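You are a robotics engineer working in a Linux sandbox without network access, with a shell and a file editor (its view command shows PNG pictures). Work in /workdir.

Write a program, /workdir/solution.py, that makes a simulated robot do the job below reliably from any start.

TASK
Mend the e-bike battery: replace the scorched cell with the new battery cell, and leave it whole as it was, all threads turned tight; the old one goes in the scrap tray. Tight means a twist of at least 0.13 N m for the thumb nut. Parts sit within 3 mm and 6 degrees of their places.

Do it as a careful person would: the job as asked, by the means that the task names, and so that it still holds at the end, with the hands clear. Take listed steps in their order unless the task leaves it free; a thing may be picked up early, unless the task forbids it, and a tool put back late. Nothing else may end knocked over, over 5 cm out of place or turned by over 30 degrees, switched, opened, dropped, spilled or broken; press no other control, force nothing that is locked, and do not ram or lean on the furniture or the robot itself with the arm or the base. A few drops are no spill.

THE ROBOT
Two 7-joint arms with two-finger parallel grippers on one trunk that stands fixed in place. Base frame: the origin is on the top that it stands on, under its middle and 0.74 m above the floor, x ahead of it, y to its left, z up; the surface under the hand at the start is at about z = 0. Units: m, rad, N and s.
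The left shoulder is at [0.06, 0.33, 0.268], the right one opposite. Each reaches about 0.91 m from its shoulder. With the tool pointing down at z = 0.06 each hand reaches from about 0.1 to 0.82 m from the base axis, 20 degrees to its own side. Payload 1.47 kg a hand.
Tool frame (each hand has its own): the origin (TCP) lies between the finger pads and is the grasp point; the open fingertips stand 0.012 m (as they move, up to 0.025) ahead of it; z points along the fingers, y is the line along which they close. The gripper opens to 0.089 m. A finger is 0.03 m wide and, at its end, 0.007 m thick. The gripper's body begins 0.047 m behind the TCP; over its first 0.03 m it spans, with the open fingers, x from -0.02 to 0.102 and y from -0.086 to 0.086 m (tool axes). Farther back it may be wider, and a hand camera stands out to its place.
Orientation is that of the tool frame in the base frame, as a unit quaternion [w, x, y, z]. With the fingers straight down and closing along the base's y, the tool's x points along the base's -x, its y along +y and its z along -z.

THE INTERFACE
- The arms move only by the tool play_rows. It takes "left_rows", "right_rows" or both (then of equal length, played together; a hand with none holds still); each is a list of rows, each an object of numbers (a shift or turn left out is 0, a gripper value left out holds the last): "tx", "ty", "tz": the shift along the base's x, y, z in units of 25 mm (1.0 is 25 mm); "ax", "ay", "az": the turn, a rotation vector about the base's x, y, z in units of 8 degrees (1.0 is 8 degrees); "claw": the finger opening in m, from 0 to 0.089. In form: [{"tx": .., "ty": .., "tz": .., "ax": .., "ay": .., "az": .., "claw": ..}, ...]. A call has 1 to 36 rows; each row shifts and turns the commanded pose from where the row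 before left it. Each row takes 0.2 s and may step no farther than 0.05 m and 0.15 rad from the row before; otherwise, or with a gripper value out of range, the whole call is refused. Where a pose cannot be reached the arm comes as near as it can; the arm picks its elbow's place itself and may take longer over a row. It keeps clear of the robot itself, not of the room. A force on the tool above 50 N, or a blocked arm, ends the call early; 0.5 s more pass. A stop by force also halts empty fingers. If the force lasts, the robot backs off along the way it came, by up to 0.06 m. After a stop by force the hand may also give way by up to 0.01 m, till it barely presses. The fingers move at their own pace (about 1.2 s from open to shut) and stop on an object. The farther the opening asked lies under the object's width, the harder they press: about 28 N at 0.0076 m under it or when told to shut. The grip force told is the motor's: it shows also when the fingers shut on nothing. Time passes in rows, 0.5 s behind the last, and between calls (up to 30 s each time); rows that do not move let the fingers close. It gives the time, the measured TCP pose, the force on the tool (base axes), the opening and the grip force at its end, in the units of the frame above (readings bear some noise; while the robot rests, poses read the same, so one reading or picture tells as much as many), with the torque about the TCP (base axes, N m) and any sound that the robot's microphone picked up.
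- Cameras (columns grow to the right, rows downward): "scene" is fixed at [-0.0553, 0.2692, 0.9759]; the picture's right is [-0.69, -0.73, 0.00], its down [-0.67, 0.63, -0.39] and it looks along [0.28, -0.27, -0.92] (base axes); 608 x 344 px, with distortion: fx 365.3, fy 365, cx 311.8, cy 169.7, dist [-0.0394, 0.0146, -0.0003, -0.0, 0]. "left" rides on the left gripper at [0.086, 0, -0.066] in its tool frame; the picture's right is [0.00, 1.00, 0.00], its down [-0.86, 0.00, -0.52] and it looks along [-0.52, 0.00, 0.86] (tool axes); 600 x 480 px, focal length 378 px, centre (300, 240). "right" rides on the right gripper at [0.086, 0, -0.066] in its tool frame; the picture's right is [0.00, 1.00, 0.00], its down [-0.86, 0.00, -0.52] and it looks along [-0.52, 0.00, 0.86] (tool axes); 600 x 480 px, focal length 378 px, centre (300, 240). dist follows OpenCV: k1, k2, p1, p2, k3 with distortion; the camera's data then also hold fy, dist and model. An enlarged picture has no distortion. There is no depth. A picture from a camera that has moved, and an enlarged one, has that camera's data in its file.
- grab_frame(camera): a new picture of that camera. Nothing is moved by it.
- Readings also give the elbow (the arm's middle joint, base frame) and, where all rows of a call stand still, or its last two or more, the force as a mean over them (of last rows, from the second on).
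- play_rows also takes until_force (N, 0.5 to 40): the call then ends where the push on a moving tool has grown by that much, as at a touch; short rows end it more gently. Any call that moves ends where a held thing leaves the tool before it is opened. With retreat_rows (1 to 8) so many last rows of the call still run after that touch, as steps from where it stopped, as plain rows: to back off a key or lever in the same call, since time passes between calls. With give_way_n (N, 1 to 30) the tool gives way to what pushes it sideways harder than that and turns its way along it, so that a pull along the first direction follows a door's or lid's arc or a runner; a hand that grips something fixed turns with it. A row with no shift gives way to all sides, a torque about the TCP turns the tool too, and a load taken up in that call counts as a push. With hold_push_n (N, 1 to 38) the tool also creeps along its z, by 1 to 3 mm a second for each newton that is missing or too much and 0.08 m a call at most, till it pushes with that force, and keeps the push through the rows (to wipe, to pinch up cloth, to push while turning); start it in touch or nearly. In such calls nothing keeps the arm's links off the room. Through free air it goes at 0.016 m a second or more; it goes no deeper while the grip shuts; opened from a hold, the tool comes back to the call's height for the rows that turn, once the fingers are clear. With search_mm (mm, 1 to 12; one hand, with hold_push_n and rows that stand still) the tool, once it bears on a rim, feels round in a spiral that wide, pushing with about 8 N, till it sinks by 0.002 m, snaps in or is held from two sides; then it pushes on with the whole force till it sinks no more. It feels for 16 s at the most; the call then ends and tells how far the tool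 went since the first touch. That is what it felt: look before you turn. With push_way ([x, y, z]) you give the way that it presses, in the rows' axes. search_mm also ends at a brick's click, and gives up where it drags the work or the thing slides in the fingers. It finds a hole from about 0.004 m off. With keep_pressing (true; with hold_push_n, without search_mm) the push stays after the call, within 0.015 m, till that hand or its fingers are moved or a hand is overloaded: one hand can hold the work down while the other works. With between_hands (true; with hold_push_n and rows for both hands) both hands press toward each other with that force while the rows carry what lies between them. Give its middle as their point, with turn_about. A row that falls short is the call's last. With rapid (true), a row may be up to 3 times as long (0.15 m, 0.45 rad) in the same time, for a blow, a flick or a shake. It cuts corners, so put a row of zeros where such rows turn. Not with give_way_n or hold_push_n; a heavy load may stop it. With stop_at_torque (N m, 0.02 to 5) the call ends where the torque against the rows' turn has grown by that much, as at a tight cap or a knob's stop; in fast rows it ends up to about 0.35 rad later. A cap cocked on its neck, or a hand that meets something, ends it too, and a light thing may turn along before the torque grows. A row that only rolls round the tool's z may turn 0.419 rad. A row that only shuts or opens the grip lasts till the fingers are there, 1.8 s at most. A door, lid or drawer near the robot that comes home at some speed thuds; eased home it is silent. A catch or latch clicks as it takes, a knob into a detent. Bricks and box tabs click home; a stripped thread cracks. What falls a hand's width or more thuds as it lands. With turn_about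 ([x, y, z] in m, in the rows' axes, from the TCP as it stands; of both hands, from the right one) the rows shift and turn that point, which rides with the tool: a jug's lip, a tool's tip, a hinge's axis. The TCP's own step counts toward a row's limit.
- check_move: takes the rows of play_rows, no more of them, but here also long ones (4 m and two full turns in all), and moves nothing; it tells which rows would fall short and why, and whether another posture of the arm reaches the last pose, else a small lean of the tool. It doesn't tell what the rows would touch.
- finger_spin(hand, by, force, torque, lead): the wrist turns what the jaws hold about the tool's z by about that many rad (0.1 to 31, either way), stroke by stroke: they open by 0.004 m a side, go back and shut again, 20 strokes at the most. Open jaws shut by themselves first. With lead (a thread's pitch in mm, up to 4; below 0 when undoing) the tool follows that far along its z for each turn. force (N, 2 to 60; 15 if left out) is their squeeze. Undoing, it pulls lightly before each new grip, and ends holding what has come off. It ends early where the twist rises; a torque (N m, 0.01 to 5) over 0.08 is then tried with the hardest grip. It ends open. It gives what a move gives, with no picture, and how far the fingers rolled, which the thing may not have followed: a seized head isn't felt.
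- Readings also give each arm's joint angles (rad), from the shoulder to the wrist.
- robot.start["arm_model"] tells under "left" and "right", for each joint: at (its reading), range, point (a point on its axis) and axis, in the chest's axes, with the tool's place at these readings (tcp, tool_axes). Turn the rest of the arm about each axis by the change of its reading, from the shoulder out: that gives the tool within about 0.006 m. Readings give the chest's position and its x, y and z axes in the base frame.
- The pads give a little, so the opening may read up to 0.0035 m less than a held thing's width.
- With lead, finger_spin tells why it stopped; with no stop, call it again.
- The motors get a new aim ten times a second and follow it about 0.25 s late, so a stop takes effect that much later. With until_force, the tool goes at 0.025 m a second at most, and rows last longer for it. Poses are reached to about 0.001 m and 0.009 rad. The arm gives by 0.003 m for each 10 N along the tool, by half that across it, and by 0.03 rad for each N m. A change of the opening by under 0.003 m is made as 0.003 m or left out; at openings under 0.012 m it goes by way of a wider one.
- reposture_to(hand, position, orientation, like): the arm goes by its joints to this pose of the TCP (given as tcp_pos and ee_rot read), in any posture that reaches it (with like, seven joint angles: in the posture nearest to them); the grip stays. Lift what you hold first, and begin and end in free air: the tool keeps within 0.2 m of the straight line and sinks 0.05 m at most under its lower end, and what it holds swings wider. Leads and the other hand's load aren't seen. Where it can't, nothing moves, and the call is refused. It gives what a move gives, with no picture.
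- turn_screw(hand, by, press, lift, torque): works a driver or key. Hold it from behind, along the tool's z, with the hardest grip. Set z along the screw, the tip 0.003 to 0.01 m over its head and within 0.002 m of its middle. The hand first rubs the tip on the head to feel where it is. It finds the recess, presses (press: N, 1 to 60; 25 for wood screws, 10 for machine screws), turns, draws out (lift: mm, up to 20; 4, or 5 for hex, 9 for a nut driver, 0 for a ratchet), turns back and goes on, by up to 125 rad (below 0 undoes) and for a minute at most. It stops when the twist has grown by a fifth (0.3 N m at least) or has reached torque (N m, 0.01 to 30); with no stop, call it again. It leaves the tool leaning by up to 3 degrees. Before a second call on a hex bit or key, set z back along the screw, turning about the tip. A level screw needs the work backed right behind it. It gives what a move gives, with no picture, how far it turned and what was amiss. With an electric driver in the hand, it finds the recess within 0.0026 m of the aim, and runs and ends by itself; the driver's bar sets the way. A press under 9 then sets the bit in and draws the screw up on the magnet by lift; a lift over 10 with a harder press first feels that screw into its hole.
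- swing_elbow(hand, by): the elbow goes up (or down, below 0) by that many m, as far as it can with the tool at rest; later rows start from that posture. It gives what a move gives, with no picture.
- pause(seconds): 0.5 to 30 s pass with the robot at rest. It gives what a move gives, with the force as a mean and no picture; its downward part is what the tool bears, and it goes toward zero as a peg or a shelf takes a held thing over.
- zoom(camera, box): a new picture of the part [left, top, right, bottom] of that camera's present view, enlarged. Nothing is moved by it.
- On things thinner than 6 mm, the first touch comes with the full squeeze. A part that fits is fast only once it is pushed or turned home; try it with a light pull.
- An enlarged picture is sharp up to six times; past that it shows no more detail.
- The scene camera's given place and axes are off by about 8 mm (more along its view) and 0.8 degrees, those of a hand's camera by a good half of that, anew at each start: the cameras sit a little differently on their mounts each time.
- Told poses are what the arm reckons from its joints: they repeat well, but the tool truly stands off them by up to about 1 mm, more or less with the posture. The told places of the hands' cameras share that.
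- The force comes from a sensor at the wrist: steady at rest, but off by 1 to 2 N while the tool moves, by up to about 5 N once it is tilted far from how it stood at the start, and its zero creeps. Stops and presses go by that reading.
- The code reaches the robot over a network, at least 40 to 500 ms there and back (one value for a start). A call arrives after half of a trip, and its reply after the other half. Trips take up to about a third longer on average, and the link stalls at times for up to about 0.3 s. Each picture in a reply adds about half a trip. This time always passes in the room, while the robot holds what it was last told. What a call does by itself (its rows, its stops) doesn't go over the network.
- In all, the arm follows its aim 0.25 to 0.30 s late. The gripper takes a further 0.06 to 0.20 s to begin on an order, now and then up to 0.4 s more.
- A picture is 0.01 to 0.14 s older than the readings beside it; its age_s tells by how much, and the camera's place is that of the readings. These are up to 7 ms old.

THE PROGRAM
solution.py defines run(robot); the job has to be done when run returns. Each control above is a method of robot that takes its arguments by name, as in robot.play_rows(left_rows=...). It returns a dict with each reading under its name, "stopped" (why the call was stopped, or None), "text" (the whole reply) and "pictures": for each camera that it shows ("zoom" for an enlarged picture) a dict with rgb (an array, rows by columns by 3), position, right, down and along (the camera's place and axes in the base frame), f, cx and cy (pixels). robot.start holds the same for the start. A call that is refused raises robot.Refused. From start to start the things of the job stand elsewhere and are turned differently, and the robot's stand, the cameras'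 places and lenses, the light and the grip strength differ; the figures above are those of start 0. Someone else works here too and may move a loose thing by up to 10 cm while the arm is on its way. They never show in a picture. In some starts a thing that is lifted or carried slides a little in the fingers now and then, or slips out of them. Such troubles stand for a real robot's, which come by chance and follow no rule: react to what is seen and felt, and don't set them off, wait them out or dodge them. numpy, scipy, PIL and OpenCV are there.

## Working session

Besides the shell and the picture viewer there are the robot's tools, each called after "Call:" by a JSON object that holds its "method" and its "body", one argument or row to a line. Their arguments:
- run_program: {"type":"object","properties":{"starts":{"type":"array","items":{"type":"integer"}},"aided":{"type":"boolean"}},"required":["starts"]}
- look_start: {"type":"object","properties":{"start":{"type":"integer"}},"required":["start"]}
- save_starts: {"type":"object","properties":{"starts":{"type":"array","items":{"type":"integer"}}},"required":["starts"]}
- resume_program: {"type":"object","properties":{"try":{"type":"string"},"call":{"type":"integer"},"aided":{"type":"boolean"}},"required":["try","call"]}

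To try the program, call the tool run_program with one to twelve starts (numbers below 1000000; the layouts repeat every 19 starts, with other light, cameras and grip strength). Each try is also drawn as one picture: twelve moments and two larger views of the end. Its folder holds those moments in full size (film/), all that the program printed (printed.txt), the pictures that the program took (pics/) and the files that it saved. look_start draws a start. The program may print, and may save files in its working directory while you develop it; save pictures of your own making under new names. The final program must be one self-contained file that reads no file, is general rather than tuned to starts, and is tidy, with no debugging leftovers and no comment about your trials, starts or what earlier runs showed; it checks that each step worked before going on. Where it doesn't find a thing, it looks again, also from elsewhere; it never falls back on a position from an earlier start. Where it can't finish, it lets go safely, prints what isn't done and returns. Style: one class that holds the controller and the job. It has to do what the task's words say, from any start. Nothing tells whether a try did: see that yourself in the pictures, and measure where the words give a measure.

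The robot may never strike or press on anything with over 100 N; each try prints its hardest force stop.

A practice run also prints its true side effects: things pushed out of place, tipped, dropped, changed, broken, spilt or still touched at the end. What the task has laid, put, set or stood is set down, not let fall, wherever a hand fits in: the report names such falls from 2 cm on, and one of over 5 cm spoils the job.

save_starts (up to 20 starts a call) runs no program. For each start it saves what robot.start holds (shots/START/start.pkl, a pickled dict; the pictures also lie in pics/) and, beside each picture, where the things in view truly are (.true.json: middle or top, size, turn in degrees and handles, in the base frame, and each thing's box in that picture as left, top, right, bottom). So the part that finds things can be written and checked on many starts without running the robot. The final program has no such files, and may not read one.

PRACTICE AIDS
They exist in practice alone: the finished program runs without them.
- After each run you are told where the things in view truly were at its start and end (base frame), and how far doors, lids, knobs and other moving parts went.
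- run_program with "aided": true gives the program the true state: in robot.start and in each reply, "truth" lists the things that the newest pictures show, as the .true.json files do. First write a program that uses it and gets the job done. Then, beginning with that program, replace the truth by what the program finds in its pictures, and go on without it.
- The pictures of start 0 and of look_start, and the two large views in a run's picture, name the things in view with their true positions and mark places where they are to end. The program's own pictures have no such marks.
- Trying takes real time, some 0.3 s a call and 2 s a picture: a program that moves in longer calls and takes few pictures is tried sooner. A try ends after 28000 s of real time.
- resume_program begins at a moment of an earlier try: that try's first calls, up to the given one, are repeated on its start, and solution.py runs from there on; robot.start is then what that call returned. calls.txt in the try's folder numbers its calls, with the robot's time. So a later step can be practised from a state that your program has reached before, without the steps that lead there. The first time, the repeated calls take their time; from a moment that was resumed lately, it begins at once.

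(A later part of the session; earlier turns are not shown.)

```bash
cd /workdir && cat src/d_plan.py
```

```text
    # ---- Finding things ----

    def on_battery(self, place, margin=0.0):
        along, across = (place[:2] - self.battery[:2]) @ axes(self.battery)[:2, :2]
        return abs(along) < 0.16 + margin and abs(across) < 0.028 + margin

    def in_tray(self, place):
        tray = self.places.get('tray')
        return tray is not None and (np.abs((place - tray)[:3] @ axes(tray))[:2] < [0.05, 0.038]).all()

    def seated(self, name):
        """Whether a part is in its own place on the battery, or nearly."""
        if name not in self.seats:
            return name != 'new cell'
        place, seat = self.places[name], self.seats[name]
        return apart(place, seat) < 0.008 and abs(place[2] - seat[2]) < 0.02 and abs(place[4]) < 10

    def rests(self, name, near, anywhere):
        """The ways in which a thing may lie around a place, each with a test of where that can be, and whether aloft."""
        (length, width, height), lying = THINGS[name]['size'], abs(near[4]) > 45
        twins = [place for other, place in self.places.items() if other != name and THINGS[other] is THINGS[name]]
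        tops = self.tops([name, *(other for other in THINGS if THINGS[other]['round'])])
        tops[tops == THINGS['tray']['size'][2]] = TRAY_FLOOR

        def lies_at(level, place):
            under = tops[self.footprint(name, place, -0.003)]
            borne = (under == level).any() and (length > 0.2 or (under <= level).mean() > 0.8)
            return borne and (level or not self.on_battery(place)) and all(apart(place, twin) > 0.012 for twin in twins)

        if name in SEATS and name not in self.seats:
            yield pose((*near[:2], SEATS[name][1]), near[3]), lambda place: self.battery is None or self.on_battery(place), False
            return
        if name in SEATS and (anywhere or self.on_battery(near)):
            seat = self.on_axis(*SEATS[name])
            yield shifted(seat, yaw=180 * round((near[3] - seat[3]) / 180)), lambda place: apart(place, seat) < 0.02 + length / 4, False
        if name in self.places and name not in self.lost and near[2] > (width if lying else height) / 2 + 0.003:
            yield pose(near, near[3], near[4] * lying), lambda place: apart(place, near) < 0.02 + length / 2, True
        for level in np.unique(tops) if anywhere else [0]:
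            yield pose((*near[:2], level + height / 2), near[3]), functools.partial(lies_at, level), level > 0
            if 'cell' in name:
                yield pose((*near[:2], level + width / 2), near[3], -90), functools.partial(lies_at, level), level > 0

    def settled(self, name, place):
        """The pose in which a long thing comes to rest on what stands under it."""
        body, tops = block(THINGS[name]['size'], 0.008), self.tops([name])
        leaning = (pose(place, place[3], tilt) for tilt in sorted(range(-40, 41), key=abs))
        return min((raised(at, self.floor(at, body, tops) - at[2]) for at in leaning), key=lambda at: at[2])

    def in_sight(self, name, place, views):
        """Whether nothing that is known to stand on the table hides a place from all of the views."""
        ground = self.ground((name, 'old cell'), 0)
        rays = (np.linspace(raised(place, THINGS[name]['size'][2] / 2)[:3], view['origin'], 80) for view in views)
        return any((ground[map_cells(ray[:, :2])] < np.maximum(ray[:, 2], 0.035)).all() for ray in rays)

    def spot(self, name, views, near, radius):
        """The likeliest pose of a thing within a radius of a place, and how well the views bear it out."""
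        boxy, best = not THINGS[name]['round'], (None, 0)

        def fit(start, aloft):
            if boxy and aloft:
                start = self.settled(name, self.fit(name, views, start, aloft=True)[0])
            at, share = self.fit(name, views, start, with_ends=boxy)
            return at, share - 0.08 * aloft

        for rest, possible, aloft in self.rests(name, near, anywhere=radius > 0.2 and name in self.seats):
            fits = [fit(start, aloft) for start in (*self.candidates(name, views, rest, radius), rest)
                    if possible(start) and (name not in self.places or self.in_sight(name, start, views))]
            for at, _ in fits[:3] if boxy and len(views) < 3 else ():
                along = [shifted(at, by * THINGS[name]['size'][0] * axes(at)[:, 0]) for by in np.arange(-20, 21) / 60]
                fits.append(fit(self.likeliest(name, views, along), aloft))
            best = max([best, *fits], key=lambda found: found[1])
            if best[1] > 0.85:
                return best
        if boxy and name in self.fallen and best[1]:
            at, share = self.fit(name, views, best[0], aloft=True, with_ends=True)
            if share > best[1] + 0.15:
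                return at, share - 0.15
        return best

    def lookout(self, x, y, tilt):
        return pose((x, y, SAFE_HEIGHT), bearing([x, y] - self.posts[self.hand]) - 180, tilt)

    def sightings(self, name):
        """Search for a thing: from where the hand is, then from the lookouts of both hands."""
        near, views, first = self.places.get(name, pose((0.3, 0.05, 0))), [], self.hand
        if 'cell' in name and name in self.seats and self.on_battery(near):
            yield self.cell_in_seat(name)
        if name in self.places:
            yield self.spot(name, [self.look()], near, 0.3 if name in self.lost else 0.14)
        for hand in sorted(LENS_PLACE, key=lambda hand: hand != first):
            self.work_with(hand)
            for lookout in sorted(LOOKOUTS[hand] + MORE_LOOKOUTS[hand], key=lambda spot: apart(near, spot)):
                if self.approach([[self.lookout(*lookout)]]):
                    views.append(self.look())
                    yield self.spot(name, views[-2:], near, 0.3 if name in self.places and len(views) < 4 else 0.8)

    def find(self, name):
        """Update a thing's place from the first sighting that is sure or as expected, or else from the best one."""
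        hand, place, best = self.hand, None, 0.4
        expected = None if name in self.lost else self.places.get(name)
        for at, share in self.sightings(name):
            if share > best:
                place, best = at, share
                if best > 0.58 or expected is not None and apart(at, expected) < 0.008:
                    break
        self.work_with(hand)
        self.places[name] = self.must(place, f'the {name} is nowhere to be seen')
        self.heights[self.footprint(name, place, 0.03) & (self.heights == WALL)] = 0

    def peer_at(self, name):
        """Map more finely a tall thing that hems another in, from above and behind it."""
        place = self.places[name]
        tall = self.grid[(self.heights > 0.15) & (self.grid[..., 0] > 0.25)] - place[:2]
        way = tall[np.linalg.norm(tall, axis=1).argmin()]
        for out in (0.07, 0.1, 0.13, 0.16) if np.linalg.norm(way) < 0.15 else ():
            spot = place[:2] + way + out * way / max(np.linalg.norm(way), MAP_STEP)
            if self.approach([self.lookout(*spot, tilt)] for tilt in (0, 15, 30)):
                self.carve(self.look(), 0)

    def survey(self):
        """Look the table over with both hands, map it and find the battery, the tray and the new cell."""
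        shots = [self.snapshot(hand, self.robot.start['pictures'][hand]) for hand in LENS_PLACE]
        self.work_with('right')
        for hand in ('left', 'right'):
            self.work_with(hand)
            self.move(THINGS['cover']['opening'])
            for lookout in LOOKOUTS[hand]:
                self.move(self.lookout(*lookout), step=0.045, slack=0.1)
                shots.append(self.grab())
            self.calibrate([shot for shot in shots if shot['hand'] == hand])
        views = [self.develop(shot) for shot in shots]
        table = np.zeros(MAP_SHAPE, np.uint8)
        cv2.fillConvexPoly(table, cv2.convexHull(cv2.findNonZero((self.heights == 0).astype(np.uint8))), 1)
        self.heights[(table == 0) & ((self.grid[..., 0] > 0.56) | (np.abs(self.grid[..., 1]) > 0.57))] = WALL
        for post in ([0, 0], *self.posts.values()):
            around = np.linalg.norm(self.grid - post, axis=2) < 0.13
            self.heights[around] = np.minimum(self.heights[around], 0.03)
        for name in ('cover', 'tray', 'new cell'):
            place, share = self.spot(name, views, pose((0.3, 0.05, 0), -90), 0.8)
            if share > 0.3:
                self.places[name] = place
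            else:
                self.find(name)
            self.heights[self.footprint(name, self.places[name], 0.02)] = 0
            if name == 'cover':
                self.set_battery(self.places[name])

    def set_battery(self, middle):
        self.battery = pose((*middle[:2], 0), middle[3])
        self.places.update({name: self.on_axis(*seat) for name, seat in FIXTURES.items()})

    def on_axis(self, along, height):
        return pose(placed(np.array([along, 0, height]), self.battery), self.battery[3])

    def inspect_row(self):
        """Look at the open row from the side. Gives the view and how much of a colour each cell shows at a height."""
        self.work_with('right')
        views = [self.on_axis(0, 0.19) + pose(side * out * axes(self.battery)[:, 1], -90 * side)
                 for out in (0.05, 0.01) for side in (1, -1)]
        self.must(self.approach([view] for view in views), 'the cells cannot be looked at')
        view = self.look()
        side = np.sign((view['origin'] - self.battery[:3]) @ axes(self.battery)[:, 1])

        def share(colour, low, high):
            patch = box([(-0.003, 0.003), (side * 0.0102, side * 0.0102), (low, high)], 0.001)
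            points = placed(patch + CELL_SITES[:, None, None] * [1, 0, 0], self.battery)
            return self.sample(self.mask(view, colour), self.project(view, points)).mean(axis=1)

        return view, share

    def cell_in_seat(self, name):
        """A sighting of a cell at the scorched one's site; its red end tells how deep it sits."""
        seat = pose((*self.seats[name][:2], CELL_HEIGHT), self.battery[3])
        view, share = self.inspect_row()
        sunk = self.sunk(view, seat)
        if sunk is None or share(THINGS[name]['colour'], 0.04, 0.054)[self.site] < 0.4:
            return None, 0
        return raised(seat, -sunk), 1

    # ---- Keeping clear ----

    def footprint(self, name, place, margin=0.0):
        corners = placed(block(np.add(THINGS[name]['size'], 2 * margin)), place)
        cells = ((corners[:, :2] - MAP_CORNER) / MAP_STEP).round().astype(np.int32)[:, ::-1]
        return cv2.fillConvexPoly(np.zeros(MAP_SHAPE, np.uint8), cv2.convexHull(np.ascontiguousarray(cells)), 1) > 0

    def tops(self, ignore=()):
        """How high the known things reach, as a map."""
        tops = [placed(block(THINGS[name]['size']), place)[:, 2].max().round(4) * self.footprint(name, place)
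                for name, place in self.places.items() if name not in ignore]
        return np.max([np.zeros(MAP_SHAPE), *tops], axis=0)

    def ground(self, ignore=(), margin=2):
        """How high whatever stands on the table reaches, with a margin of some map cells all round."""
        heights = np.maximum(self.heights, self.tops(ignore))
        for post in self.posts.values():
            heights = np.maximum(heights, 0.065 * (np.linalg.norm(self.grid - post, axis=2) < 0.07))
        for post in ([0, 0], *self.posts.values()):
            heights[np.linalg.norm(self.grid - post, axis=2) < POST + 0.01 * margin] = CLUTTER_TOP
        return ndimage.maximum_filter(heights, 2 * margin + 1)

    def parts_on_battery(self):
        return tuple(name for name, place in self.places.items() if self.on_battery(place))

    def hull(self, width):
        """Points of the hand and of what it holds, in the tool frame."""
        points = [filled(sum(hand_boxes(width), []))]
        if self.held:
            thing = THINGS[self.held['name']]
            load = block(np.add(thing['size'], 0 if thing['round'] else [0.01, 0.01, 0]), 0.012)
            points.append((placed(load, self.load_pose()) - self.aim[:3]) @ tool_axes(self.aim))
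        return np.concatenate(points)

    @staticmethod
    def floor(tool, hull, ground):
        """How low the TCP can go at a pose."""
        points = hull @ tool_axes(tool).T
        return (ground[map_cells(points[:, :2] + tool[:2])] - points[:, 2]).max()

    def within_reach(self, tool, spare=0.0):
        """A rough test of whether the wrist is neither too near to the shoulder nor too far, nor fully wound."""
        wrist = backed(tool, WRIST)[:3] - [*self.posts[self.hand], SHOULDER]
        return (np.hypot(*wrist[:2]) > 0.2 + spare and np.linalg.norm(wrist) < 0.73 - spare
                and abs(wrap(tool[3] - self.radial_yaw(tool))) < 178 - 600 * spare)

    def clear(self, path, hull, ground):
        """Whether the hand stays in the arm's reach and above the ground along a path.

        Where it leans far back toward the shoulder, the end of the forearm may hang low and counts too.
        """
        def parts(tool):
            low = tool[4] > 40 and abs(wrap(tool[3] - self.radial_yaw(tool))) < 80
            return np.r_[hull, box(FOREARM_END, 0.025)] if low else hull

        return all(self.within_reach(tool) and self.floor(tool, parts(tool), ground) < tool[2] + 0.001
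                   for tool in reversed(self.along(path, 0.015, 8)))

    def travel_costs(self, hull, ground, tilt):
        """For each yaw and each node of a coarse map, the cost of getting there by a short, low way within reach.

        A load is kept from the foot of tall things, where the hand could not pick it up if it fell.
        """
        nodes, rim = self.grid[::NODE, ::NODE], 70
        nook = ramp(ndimage.distance_transform_edt(ground < 0.12)[::NODE, ::NODE] * MAP_STEP, 0.11, 0.04) * bool(self.held)
        padded, tolls = np.pad(ground, rim, 'edge'), []
        for yaw in YAWS:
            tool = pose((0, 0, 0), yaw, tilt)
            points = hull @ tool_axes(tool).T
            points = points[np.argsort(points[:, 2])]
            cells, lowest = np.unique((points[:, :2] / MAP_STEP / 2).round().astype(int) * 2 + rim, axis=0, return_index=True)
            floor = np.zeros(nodes.shape[:2], np.float32)
            for (i, j), z in zip(cells, points[lowest, 2]):
                np.maximum(floor, padded[i:i + MAP_SHAPE[0]:NODE, j:j + MAP_SHAPE[1]:NODE] - z, out=floor)
            climb = (np.maximum(floor + points[0, 2] - (0 if self.held else 0.1), 0) / 0.05) ** 2
            wrists = nodes + backed(tool, WRIST)[:2]
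            x, y = np.moveaxis(wrists - self.posts[self.hand], -1, 0)
            cramped = np.min([np.linalg.norm(wrists - post, axis=2) for post in self.posts.values()], axis=0) < 0.23
            stretch = np.hypot(np.hypot(x, y), floor + 0.03 + backed(tool, WRIST)[2] - SHOULDER)
            tolls.append(1 + climb + 0.3 * ndimage.maximum_filter(climb, 3) + 4 * nook + 30 * cramped
                         + 30 * (stretch > 0.7) + 300 * (np.abs(yaw - bearing((x, y)) + 180) > 170))
        tolls, costs = np.array(tolls, np.float32), np.full(np.shape(tolls), np.inf, np.float32)
        costs[node_at(self.aim)] = 0
        for _ in range(100):
            costs = np.minimum(costs, ndimage.minimum_filter(costs, 3) + tolls)
        return costs

    def cheapest_way(self, goal, costs):
        """The smoothed chain of poses that leads from the hand to a goal at the least cost."""
        chain, home = [np.array(node_at(goal))], node_at(self.aim)
        while 0 < costs[tuple(chain[-1])] < np.inf:
            around = (chain[-1] + box([(-1, 1)] * 3).astype(int)).clip(0, np.subtract(costs.shape, 1))
            chain.append(around[np.argmin(costs[tuple(around.T)] + 0.01 * np.linalg.norm(around - home, axis=1))])
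        chain = ndimage.uniform_filter1d(np.array(chain[::-1], float), 3, axis=0, mode='nearest')
        tilts = np.linspace(self.aim[4], goal[4], len(chain))
        return [self.aim, *(pose((*(MAP_CORNER + NODE * MAP_STEP * node[1:]), 0), np.interp(node[0], range(len(YAWS)), YAWS), tilt)
                            for node, tilt in zip(chain[1:-1], tilts[1:])), goal]

    def headroom(self):
        """The gap to keep under the hand and its load; a tall load may slide down in the fingers."""
        return 0.032 if self.held and THINGS[self.held['name']]['size'][2] > 0.05 else 0.015

    def lifted(self, corners, hull, ground):
        """Poses a row apart through the corners of a way. A load rises late and sinks early, so it is carried low.

        Where the way begins or ends close beside something tall, it passes that without a margin.
        """
        start, goal, legs = corners[0], corners[-1], np.diff(corners, axis=0)
        rows = np.maximum(np.linalg.norm(legs[:, :2], axis=1) / self.pace(), np.linalg.norm(legs[:, 3:], axis=1) / TURN)
        marks = np.r_[0, np.cumsum(rows + 1e-6)]
        samples = np.linspace(0, marks[-1], 2 * int(np.ceil(marks[-1])) + 1)
        tools = np.stack([np.interp(samples, marks, values) for values in np.transpose(corners)], 1)
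        roomy, tight = (np.array([self.floor(tool, hull, heights) for tool in tools])
                        for heights in (ground, ndimage.minimum_filter(ground, 7)))
        beside = (roomy > tight + 0.1) & (roomy > 0.16)
        beside = np.logical_and.accumulate(beside) | np.logical_and.accumulate(beside[::-1])[::-1]
        low = np.array([self.floor(tool, hull, np.where(ground < 0.12, ground, 0)) for tool in tools])
        needs = ndimage.maximum_filter1d(np.where(beside, np.maximum(tight, low), roomy) + self.headroom(), 5)
        if not self.held:
            needs = np.maximum(needs, np.linspace(start[2], goal[2], len(needs))).clip(TRAVEL_HEIGHT * (apart(start, goal) > 0.02))
        needs[[0, -1]] = np.maximum(needs[[0, -1]], [start[2], goal[2]])
        tools[:, 2] = np.minimum(np.maximum.accumulate(needs), np.maximum.accumulate(needs[::-1])[::-1])
        if self.held:
            tools[:, 2] = np.minimum(tools[:, 2], ndimage.grey_closing(needs, 11, mode='nearest'))
        return [*tools[::2], goal]

    def routes(self, goal, hull, ground, costs):
        """Ways from the hand's pose to a goal. The straight one comes first, unless it climbs or a load could roll off."""
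        straight = self.lifted([self.aim, goal], hull, ground)
        rolls = self.held and THINGS[self.held['name']]['round'] and apart(self.aim, goal) > 0.06
        plain = not rolls and max(tool[2] for tool in straight) < max(straight[0][2], straight[-2][2]) + 0.03
        if plain:
            yield straight
        yield self.lifted(self.cheapest_way(goal, costs((self.aim[4] + goal[4]) // 10 * 5)), hull, ground)
        if not plain:
            yield straight

    def reachable(self, path, throughout=True):
        """The robot's own word on a path or its end: True, False, or None if that is beyond the arm altogether."""
        rows = next(rows for rows in (self.rows(path, 0.05 * k, 20 * k) for k in range(1, 20)) if len(rows) <= 36)
        text = self.call('check_move', **{self.hand + '_rows': rows})['text']
        return None if 'no clear posture' in text else ('fall short' if throughout else f' {len(rows)} (row') not in text

    def clear_works(self, works, ignore, opening):
        """Those of the works, lists of poses, along which the hand touches nothing; the tightest come last.

        The things named in ignore are no obstacle to the fingers, which are taken to be at the given opening.
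        """
        hull, body, tight = self.hull(opening), filled(hand_boxes(0)[1]), []
        grounds = [(self.ground(ignore, margin), self.ground((), margin)) for margin in (0, 1)]

        def fits(work, some, whole):
            return self.clear(work, hull, some) and self.clear(work, body, whole) and self.clear(work[:1], hull, whole)

        for work in works:
            work = [shifted(tool, yaw=self.unwound(work[0])[3] - work[0][3]) for tool in work]
            if fits(work, *grounds[1]):
                yield work
            else:
                tight.append(work)
        yield from (work for work in tight if fits(work, *grounds[0]))

    def approach(self, works, ignore=(), opening=None):
        """Go to the start of the first work that is clear and in reach, and give that work.

        On the way, the hand keeps above any place that the tray or the new cell may have been moved to.
        """
        if any(apart(self.aim, post) < 0.2 for post in self.posts.values()):
            self.make_room()
        hull, ground = self.hull(self.sensed('grip_width')), self.ground()
        wary = np.max([ground] + [THINGS[name]['size'][2] * self.footprint(name, place, 0.1) for name, place
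                                  in self.places.items() if name in ('tray', 'new cell') and name not in ignore], axis=0)
        costs = functools.lru_cache(lambda tilt: self.travel_costs(hull, wary, tilt))
        for work in self.clear_works(works, ignore, opening or self.sensed('grip_width')):
            for way in self.routes(work[0], hull, wary, costs):
                path = way[:-2:len(way) // 16 + 1] + way[-2:] + work[1:]
                verdict = self.reachable(path)
                if verdict is not None and self.ease_elbow(path):
                    verdict = self.reachable(path)
                if verdict:
                    self.move(way[0], None, *way[1:-1], None, way[-1])
                    return work
                if verdict is None:
                    break
        return None

    def make_room(self):
        """If the arm is hemmed in and cannot rise, shift it sideways to where it can."""
        hull, ground = self.hull(self.sensed('grip_width')), self.ground((), 0)
        for step in sorted(box([(-0.06, 0.06), (-0.06, 0.06), (0, 0)], 0.03), key=np.linalg.norm):
            aside = shifted(self.aim, step)
            if (not step.any() or self.clear([self.aim, aside], hull, ground)) and self.reachable([aside, raised(aside, 0.05)]):
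                self.move(aside, slack=0.1)
                return

    def free_places(self, name, tilt=0.0, style=None):
        """Places on the table to set a thing down at, best first: roomy, away from loose things and not far off.

        The hand must be able to take it again from there; a lying cell, with a grip of the given style.
        """
        thing, ground = THINGS[name], self.ground()
        length, width, height = np.ptp(placed(block(thing['size']), pose((0, 0, 0), 0, tilt)), axis=0)
        if 'nut' in name and 'bar' not in self.seats:
            for lane in itertools.islice(self.free_places('bar'), 1):
                ground = np.maximum(ground, 0.01 * self.footprint('bar', lane, 0.02))
        loose = np.any([self.footprint(*entry) for entry in self.places.items() if not self.on_battery(entry[1])], axis=0)
        for end in {'new cell', 'tray'} & set(self.places):
            loose[map_cells(np.linspace(self.places[end][:2], self.battery[:2], 50))] = True
        room, leeway, sky = (ndimage.distance_transform_edt(free) * MAP_STEP for free in (ground == 0, ~loose, ground < 0.12))
        merit = ramp(room - width / 2, 0, 0.06) + 0.6 * ramp(leeway, 0, 0.15) + 0.5 * ramp(sky, 0.03, 0.16)
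        merit[room < width / 2 + 0.015] = -np.inf
        spots = self.grid[::2, ::2].reshape(-1, 2)
        handy = {hand: np.abs(np.linalg.norm(spots - post, axis=1) - 0.45) < 0.16 for hand, post in self.posts.items()}
        usable = ((handy['right'] | handy[self.hand]) & (spots[:, 0] > 0.1)
                  & (np.linalg.norm(spots - self.posts['left'], axis=1) > 0.23))
        spots, outlying = spots[usable], ~handy['right'][usable] * (0.5 if tilt else 2.0)
        yaws = self.battery[3] + np.arange(-180, 180, 15)
        spines = np.linspace(-0.5, 0.5, 15)[:, None] * (length - width) * [[axes(pose((0, 0, 0), yaw))[:2, 0]] for yaw in yaws]
        wrists = spots[:, None] - self.posts[self.hand] + [
            backed(self.tool_for(pose((0, 0, 0), yaw, tilt)), WRIST)[:2] for yaw in yaws]
        wound = np.abs(wrap(yaws - self.held['twist'] - bearing(np.moveaxis(wrists, -1, 0)) + 180))
        askew = wound if thing['round'] else np.abs(yaws - self.battery[3])
        hull, laden = filled(sum(hand_boxes(thing['opening']), [])), self.hull(self.held['opening'])
        way = np.linalg.norm(spots - self.aim[:2], axis=1)
        if thing['round']:
            costs = self.travel_costs(laden, ground, self.aim[4]).min(axis=0)[tuple(np.array(map_cells(spots)) // NODE)]
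            way = np.minimum(costs - costs.min(), 60) * NODE * MAP_STEP
        worth = (merit[map_cells(spots[:, None, None] + spines)].min(axis=2) - 9 * ramp(wound, 110, 170) - askew / 400
                 - 4 * ramp(np.abs(np.linalg.norm(wrists, axis=2) - 0.45), 0.17, 0.24)
                 - (0.75 * (way + np.linalg.norm(spots - self.battery[:2], axis=1)) + outlying)[:, None])
        tried = [self.load_pose()] if tilt else []

        def can_be_taken(grip):
            work = [self.unwound(backed(grip, 0.08)), self.unwound(grip)]
            return (all(self.within_reach(tool, 0.03) for tool in work) and self.clear(work, hull, ground)
                    and (not tilt or self.reachable(work, throughout=False)))

        for index in np.argsort(-worth, axis=None)[:(worth > -5).sum()]:
            place = pose((*spots[index // len(yaws)], height / 2), yaws[index % len(yaws)], tilt)
            grips = self.lying_grips(place, *style[:2]) if tilt else [[raised(place, thing['rise'] + thing['behind'])]]
            if (all(apart(place, other) > 0.04 or abs(wrap(place[3] - other[3])) > 40 for other in tried)
                    and (name != self.held['name'] or self.clear([raised(self.tool_for(place), 0.01)], laden, ground))
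                    and any(can_be_taken(grip) for grip, in grips)):
                tried.append(place)
                yield place
```

```bash
cd /workdir && cat src/e_handle.py
```

```text
    # ---- Handling ----

    @staticmethod
    def must(outcome, trouble):
        if outcome is None or outcome is False:
            raise RuntimeError(trouble)
        return outcome

    def upright_grips(self, name, tilts=(0,), asides=(0,), higher=0.0, place=None):
        """Grips on a thing that stands; aside draws the pads off its middle, to keep them from what is behind it.

        A loose round thing is gripped twice, crosswise, where there is room; that centres it.
        """
        thing, place = THINGS[name], self.places[name] if place is None else place
        any_side = 'nut' in name or 'cell' in name and not self.seated(name)
        yaws = self.radial_yaw(place) + np.array(sorted(range(-165, 180, 15), key=abs)) if any_side else (
            place[3] + np.array([0, 180]))
        for aside, tilt in itertools.product(asides, tilts):
            for twist, yaw in itertools.product((90, -90, 0) if any_side and not tilt and not aside else (0,), yaws):
                facing = pose(place, yaw, place[4] * np.cos(np.radians(yaw - place[3])))
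                point = pose(placed(np.array([aside if tilt > 0 else -aside, 0, thing['rise'] + higher]), facing), yaw, tilt)
                grip = backed(point, thing['behind']) if thing['rise'] else raised(
                    point, finger_depth(0, tilt) - finger_depth(0, 0) + thing['behind'])
                yield [shifted(grip, yaw=-twist / 2), shifted(grip, yaw=twist / 2)] if twist else [grip]

    @staticmethod
    def lying_grips(place, ways, points):
        """Grips on a lying cell at points in its own frame, with the fingers just clear of the table."""
        place = pose(place, place[3] + 180 * (place[4] > 0), -90)
        for (turn, tilt), point in itertools.product(ways, points):
            height = place[2] - 0.0055 + finger_depth(CELL['size'][2 if turn % 180 else 1], tilt)
            yield [pose((*placed(np.array(point), place)[:2], height), place[3] + turn, tilt)]

    def grip_works(self, name, choices):
        """Ways to take a thing: a viewpoint, a nearer one, the grips, the lift and the way out."""
        for grips in choices:
            first, last = grips[0], grips[-1]
            if any(apart(first, old) < 0.01 and abs(wrap(first[3] - old[3])) + abs(first[4] - old[4]) < 20 for old in self.spent):
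                continue
            leaning = last[4] and not self.seated(name)
            lift = raised(last, 0.008 if leaning else 0.022)
            out = backed(lift, 0.05 if leaning else 0.01 * (THINGS[name]['size'][2] > 0.05))
            if THINGS[name]['round']:
                yield [backed(first, 0.08), backed(first, 0.04), *grips, lift, out]
                continue
            for up, ahead in ((0.11, 0.11), (0.16, 0.05), (0.2, 0)):
                yield [shifted(raised(first, up), ahead * axes(first)[:, 0]), raised(first, 0.11), *grips, lift, out]

    def same_place(self, name, place):
        known, thing = self.places[name], THINGS[name]
        turned = abs(wrap(place[3] - known[3])) > 2.5 and (not thing['round'] or abs(known[4]) > 45)
        return not turned and (np.abs((place - known)[:3] @ axes(known)) < np.multiply(thing['size'], 0.04) + 0.005).all()

    def sight(self, name, grips):
        """Come up to a thing for one of the grips, looking twice on the way. Gives the work, aimed anew."""
        steady = False
        for _ in range(5):
            before = self.places[name]
            ignore = self.parts_on_battery() if self.seated(name) else (name, 'tray')[:1 + self.in_tray(before)]
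            work = self.approach(self.grip_works(name, grips()), ignore)
            if work is None or 'cell' in name and self.seated(name):
                return work
            viewpoint = self.aim
            if not steady:
                self.find(name)
            change = self.places[name] - before
            self.must(bool(abs(change[4]) < 45), f'the {name} does not lie as it did')
            change[3:] *= [bool(before[4]) or not THINGS[name]['round'], 0]
            work = [tool + change for tool in work]
            moved, left = not self.same_place(name, before), apart(self.aim, viewpoint) > 0.01
            steady = left and not moved
            if moved or left or not self.reachable(work[1:]):
                continue
            self.move(work[1])
            place, share = self.fit(name, [self.look()], self.places[name])
            if share > 0.3 and self.same_place(name, place):
                return work
        raise RuntimeError(f'the {name} does not stay in sight')

    def squeeze(self, name):
        """Shut the fingers on a thing, and give way to it if it is fixed. Tells whether it is a nut on its rim."""
        widths = THINGS[name]['size'][1:] if abs(self.places[name][4]) > 45 or 'nut' in name else THINGS[name]['size'][1]
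        self.move(0.0)
        self.must(bool(np.abs(self.sensed('grip_width') - widths).min() < 0.004), f'the fingers missed the {name}')
        if self.seated(name):
            across = self.aim_axes[:, 1]
            self.move(shifted(self.aim, across * ((self.grab()['tcp'] - self.aim[:3]) @ across)))
        return 'nut' in name and self.sensed('grip_width') < 0.017

    def hold(self, name, opening, on_rim=False):
        """Note how the thing that the fingers are shut on sits in the hand. A twist means a grip by its ends."""
        place = self.places.pop(name)
        turn = wrap(place[3] - self.aim[3])
        twist = 90 * np.sign(turn) if abs(place[4]) > 45 and abs(abs(turn) - 90) < 45 else 0
        flipped = abs(turn) > 90 and not twist
        self.held = dict(name=name, offset=(place[:3] - self.aim[:3]) @ self.aim_axes * [1, 0, 1], twist=twist,
                         tilt=self.aim[4] - (-place[4] if flipped else place[4]), opening=opening,
                         width=float(self.sensed('grip_width')), on_rim=on_rim)
        if flipped and name in self.seats and not THINGS[name]['round']:
            self.seats[name] = shifted(self.seats[name], yaw=180)

    def measure_load(self):
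        """Look how the held thing sits in the hand; it may have slid."""
        name, view, place = self.held['name'], self.look(), self.load_pose()
        if name == 'cover':
            sag = self.sag(view, place) - 0.002
            self.must(bool(abs(sag) < 0.006), 'the cover has slid in the fingers')
            place = raised(place, -max(sag - 0.0015, 0))
        elif name == 'bar':
            place, share = self.fit(name, [view], place, in_hand=True)
            self.must(bool(share > 0.5), f'the {name} sits askew in the hand')
        elif name == 'new cell':
            place = raised(place, -max((self.sunk(view, place) or 0) - 0.001, 0))
        elif 'nut' in name:
            drop = self.must(self.bore_shift(view, place), f'the {name} sits askew in the hand')
            place = raised(place, -drop * (drop > 0.0015))
        self.held.update(offset=(place[:3] - self.aim[:3]) @ self.aim_axes * [1, 0, 1], tilt=self.aim[4] - place[4])

    def pick(self, name, grips, opening):
        """Take a thing and lift it a little. Tells whether the working hand found a way to it."""
        self.get_set(opening)
        work = self.sight(name, grips)
        if work is None:
            return False
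        _, _, first, *second, lift, out = work
        seated = self.seated(name)
        self.spent += [first] * (not seated)
        self.move(backed(first, 0.036))
        self.must(self.move(first, step=0.005, until_force=4), f'the fingers met something on the way to the {name}')
        on_rim = self.squeeze(name)
        for grip in second:
            self.move(opening, grip, turn=20)
            if self.squeeze(name):
                self.move(opening, first, turn=20)
                self.squeeze(name)
                on_rim, lift, out = True, pose(lift, first[3]), pose(out, first[3])
            self.places[name][:2] = self.aim[:2]
        self.hold(name, opening, on_rim)
        if name not in self.seats:
            with contextlib.suppress(RuntimeError):
                self.measure_load()
            self.seats[name] = self.load_pose()
        grip = self.aim
        if not self.move(raised(grip, lift[2] - first[2]), step=0.005, slack=1, until_force=38) or self.lag() > 0.012:
            self.move(grip)
            self.let_go()
            raise RuntimeError(f'the {name} is stuck')
        self.move(self.aim + out - lift, step=0.02)
        self.spent = []
        return True

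    def drag_works(self, name):
        """Ways to press on a flat thing and drag it over the bare table to where a grip gets at it, the shortest first."""
        thing, place = THINGS[name], self.places[name]
        hull, near, roomy = self.hull(thing['opening']), self.ground((name,), 0), self.ground((name,), 3)
        for step in sorted(box([(-0.14, 0.14), (-0.14, 0.14), (0, 0)], 0.02), key=np.linalg.norm):
            goal = shifted(place, step)
            grips = self.upright_grips(name, asides=thing['asides'], place=goal)
            if (not any(near[self.footprint(name, at, -0.005)].any() for at in self.between(place, goal, 0.02, TURN))
                    and any(self.clear(grip, hull, roomy) for grip in grips)):
                for tilt, turn in itertools.product((0, 20, -20, 35), range(0, 360, 45)):
                    tip = pose((*place[:2], thing['size'][2]), place[3] + turn, tilt)
                    press = backed(shifted(tip, -0.015 * np.sign(tilt) * axes(tip)[:, 0]), fingertip(0))
                    yield [backed(press, 0.08), press, shifted(press, step), backed(shifted(press, step), 0.08)]

    def drag_clear(self, name):
        """Drag a flat thing out of a tight place under the shut fingertips."""
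        if THINGS[name]['size'][2] > 0.02 or self.places[name][2] > THINGS[name]['size'][2]:
            return
        self.get_set(0.0)
        work = self.approach(self.drag_works(name), (name,))
        if work:
            _, press, end, out = work
            self.touch_down(press)
            self.move(pose((*end[:2], self.aim[2]), *end[3:]), step=0.005, slack=1, hold_push_n=5, push_way=[0, 0, -1])
            self.follow()
            self.move(out, WIDE)
            self.places[name] = self.places[name] + end - press
            self.find(name)

    def shift_cover(self, name):
        """Set the cover down elsewhere if it stands close by a thing."""
        def near(place):
            return (self.footprint('cover', place, 0.08) & self.footprint(name, self.places[name])).any()

        if name != 'cover' and near(self.places['cover']):
            self.fetch('cover')
            if not self.put(itertools.islice(itertools.filterfalse(near, self.free_places('cover')), 80)):
                self.put_aside()

    def fetch(self, name, tilt=0.0):
        """Take a thing with whichever hand and grip get at it, the plainest first; if none does, try a remedy."""
        thing = THINGS[name]
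        if abs(self.places[name][4]) > 45:
            styles = [(lambda style=style: self.lying_grips(self.places[name], *style), opening)
                      for *style, opening in LYING_GRIPS]
        else:
            most, asides = (15, (0,)) if self.seated(name) else (thing['lean'], thing['asides'])
            tilts = dict.fromkeys(lean for lean in (tilt, 0, -15, 15, 30, -30, 24, 45, -45) if abs(lean) <= most)
            grips = functools.partial(self.upright_grips, name, tilts, asides)
            higher = 0.01 * ('cell' in name and not self.seated(name))
            styles = [(grips, thing['opening']), (functools.partial(grips, higher), thing['size'][1] + 0.01)]
        remedies = self.peer_at, self.peer_at, self.shift_cover, self.drag_clear, self.find
        for hand, remedy in zip(('right', 'left', 'right', 'right', 'right'), remedies):
            self.work_with(hand)
            if any(self.pick(name, *style) for style in styles):
                return
            remedy(name)
        self.spent = []
        raise RuntimeError(f'there is no way to the {name}')

    def let_go(self):
        """Open the fingers where they are and draw back."""
        name, opening = self.held['name'], self.held['opening']
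        self.places[name], self.held = self.load_pose(), None
        self.places[name][4] = 90 * round(self.places[name][4] / 90) * ('cell' in name)
        self.move(opening)
        self.move(withdrawn(self.aim, 0.08 if THINGS[name]['round'] else 0.11), slack=0.05)

    def hover(self, places, ignore=()):
        """Carry the held thing over the first of the places that the hand gets to. Gives the work, if there is one."""
        goals = (self.tool_for(place) for place in places)
        height = self.headroom() + (0.025 if ignore else 0.005)
        return self.approach(([raised(goal, height), goal, withdrawn(goal, 0.08), goal] for goal in goals),
                             ignore, self.held['opening'])

    def put(self, places, ignore=()):
        """Set the held thing down at the first of the places that the hand gets to. Tells whether there was one."""
        work = self.hover(places, ignore)
        if work is None:
            return False
        if self.touch_down(work[1]) > 0.003:
            self.held['offset'] += self.aim_axes[2] * -np.clip(self.touch_down(work[1], 8), 0, 0.012)
        self.let_go()
        return True

    def put_aside(self):
        """Set the held thing down on the table: upright, or a cell that was taken lying once more on its side."""
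        name, lean = self.held['name'], self.held['tilt']
        ways = [()] if -50 < lean < 95 and not self.held['twist'] else []
        if abs(lean) > 25 and 'cell' in name:
            ways += [(-90 * np.sign(lean), style) for style in LYING_GRIPS[:2]]
        self.must(any(self.put(itertools.islice(self.free_places(name, *way), 80)) for way in ways),
                  f'there is no room for the {name}')
        self.find(name)

    def seat(self, works, slack):
        """Lower the held part into its seat, feeling round for it if it stands higher than slack.

        Gives the work that was used, or None if the hand found no way to the seat.
        """
        name = self.held['name']
        work = self.approach(works, self.parts_on_battery(), self.held['opening'])
        if work is None:
            return None
        self.measure_load()
        goal = self.tool_for(pose(self.seats[name], work[0][3]))
        self.move(pose((*goal[:2], self.aim[2]), *goal[3:]))
        if self.touch_down(goal) > slack and self.touch_down(goal, 6) > slack:
            self.feel_for_hole()
            if self.aim[2] - goal[2] > slack or apart(self.aim, goal) > 0.006:
                self.move(pose((*self.aim[:2], work[0][2]), *self.aim[3:]), step=0.01)
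                self.fallen.add(name)
                raise RuntimeError(f'the {name} does not go into its seat')
        return work

    def press_home(self):
        """Push the held cover down till it snaps in."""
        self.move(raised(self.aim, -0.03), step=0.003, slack=1, until_force=33)
        self.follow()
        self.must('snap' in self.reading['text'] or bool(self.load_pose()[2] < self.seats['cover'][2] + 0.0013),
                  'the cover does not snap in')

    def over_seat(self, yaw=None):
        """The poses of the hand with the held part just clear of the battery, and in its seat."""
        name = self.held['name']
        seat = self.seats[name] if yaw is None else pose(self.seats[name], yaw)
        goal = self.tool_for(seat)
        bottom = (0.078 if 'cell' in name else 0.099) + self.headroom()
        return [raised(goal, bottom - seat[2] + THINGS[name]['size'][2] / 2), goal]

    # ---- The thumb nuts ----

    def stroke_works(self, name, place):
        """Ways to turn a nut: down to it at one end of a range of yaws, round to the other end, and up again.

        The range that it was undone in comes first, as the robot has checked that one with open fingers.
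        """
        ranges = [self.radial_yaw(place) + off + np.array([span, -span]) / 2
                  for span in (180, 120, 90, 60) for off in sorted(range(-135, 136, 15), key=abs)]
        for yaws in (self.strokes.get(name, ranges[0]), *ranges):
            high, low = (pose(raised(place, NUT['behind']), yaw) for yaw in yaws)
            yield [raised(high, 0.03), high, low, raised(low, 0.03)]

    def stroke(self, start, end, **guard):
        """Take a new grip on a nut at one pose and turn it to another. Tells whether the turn ran to its end."""
        self.aim[2] += (self.sensed('tcp_pos')[2] - self.aim[2]) / 3
        self.move(0.028, pose(start, self.aim[3]), start, None, 0.0, *([] if guard else [end]), turn=23)
        self.must(bool(self.sensed('grip_width') > 0.017), 'the fingers missed the nut')
        return not guard or self.move(end, **guard)

    def unscrew(self, name):
        """Turn a nut off its stud and end holding it."""
        self.work_with('right')
        self.get_set(NUT['opening'] + 0.006)
        _, high, low, _ = self.must(self.approach(self.stroke_works(name, self.places[name]), self.parts_on_battery()),
                                    f'there is no way to the {name}')
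        self.strokes[name] = high[3], low[3]
        self.look()
        self.move(NUT['opening'], pose((*self.places[name][:2], self.aim[2]), high[3]))
        self.must(self.move(pose((*self.aim[:2], high[2]), high[3]), step=0.005, until_force=4),
                  f'the fingers met something on the way to the {name}')
        self.squeeze(name)
        self.move(0.03, pose(self.aim, max(high[3] - 90, low[3])), turn=23)
        self.squeeze(name)
        loosened, self.seats[name] = name in self.seats, pose((*self.aim[:2], SEATS[name][1]))
        span, grip = high[3] - low[3], pose((*self.aim[:2], high[2]), low[3])
        rise = THREAD_PITCH * span / 360
        for count in range(int(2 * THREAD_LENGTH / rise)):
            self.stroke(raised(grip, count * rise), shifted(grip, (0, 0, (count + 1) * rise), span))
            if (loosened or count * rise > 0.85 * THREAD_LENGTH) and self.comes_off():
                self.places[name] = raised(self.aim, -NUT['behind'])
                self.hold(name, NUT['opening'])
                self.move(raised(self.aim, 0.02), step=0.005)
                return
        raise RuntimeError(f'the {name} does not come off')

    def comes_off(self):
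        """Pull lightly at the gripped nut and tell whether it follows."""
        start, height, force = self.aim.copy(), self.sensed('tcp_pos')[2], self.sensed('force')[2]
        self.move(raised(start, 0.004), None, None, slack=0.01)
        if self.sensed('tcp_pos')[2] - height > 0.0025 and self.sensed('force')[2] - force > -2.5:
            return True
        self.move(start)
        return False

    def tip_over(self, name):
        """Set the held nut down with the hand leaning back, so that it falls over."""
        lean = TIPPED - self.held['tilt']
        height = finger_depth(0, TIPPED) + 0.002 - self.tool_for(pose((0, 0, 0), 0, lean))[2]
        places = (pose((*place[:2], height), place[3] + off, lean)
                  for place in itertools.islice(self.free_places(name), 200) for off in (0, 15, -15))
        self.must(self.put(places), f'there is no room to turn the {name} over')
        self.places[name][2] = NUT['size'][2] / 2
        self.find(name)

    def turn_over(self, name):
        """Take the held nut anew with the hand leaning forward and tip it onto its rim, then onto its other face."""
        self.put_aside()
        self.must(self.pick(name, lambda: self.upright_grips(name, (-33, -25)), NUT['opening']),
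                  f'there is no room to turn the {name} over')
        self.tip_over(name)
        yaw = self.aim[3]
        if self.pick(name, lambda: [[pose(raised(self.places[name], NUT['behind']), yaw)]], NUT['opening']):
            self.tip_over(name)

    def screw_on(self, name):
        """Set the held nut on its stud, run it down and turn it tight. Tells whether it was done.

        A nut that is upside down finds no thread and drops over the stud; it is lifted off and turned over.
        """
        if self.held['on_rim'] or self.bore_shift(self.look(), self.load_pose()) is None:
            self.tip_over(name)
            return False
        work = self.seat(self.stroke_works(name, self.seats[name]), THREAD_LENGTH + 0.0025)
        if work is None:
            return False
        height = self.load_pose()[2] + NUT['behind'] - 0.0008
        if self.load_pose()[2] < self.seats[name][2] + 0.002:
            self.move(raised(self.aim, 0.025), step=0.005)
            self.turn_over(name)
            return False
        self.places[name], self.held = self.seats[name], None
        self.run_down(name, *work[1:3], height)
        return True

    def run_down(self, name, high, low, height):
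        span, seated = high[3] - low[3], high[2]
        fall, torques = THREAD_PITCH * span / 360, [0.24, 0.24, 0.21, 0.18]
        for _ in range(int(2 * THREAD_LENGTH / fall)):
            start, end = raised(high, height - seated), raised(low, max(height - fall - seated, 0))
            height = end[2]
            if self.stroke(start, end, turn=23, stop_at_torque=0.1):
                continue
            if not self.stroke(pose(end, high[3]), pose(end, high[3] - 60), turn=1.7, stop_at_torque=torques[0]):
                self.move(NUT['opening'], high, raised(high, 0.03), turn=15)
                return
            torques = torques[1:] or torques
        raise RuntimeError(f'the {name} does not get tight')
```

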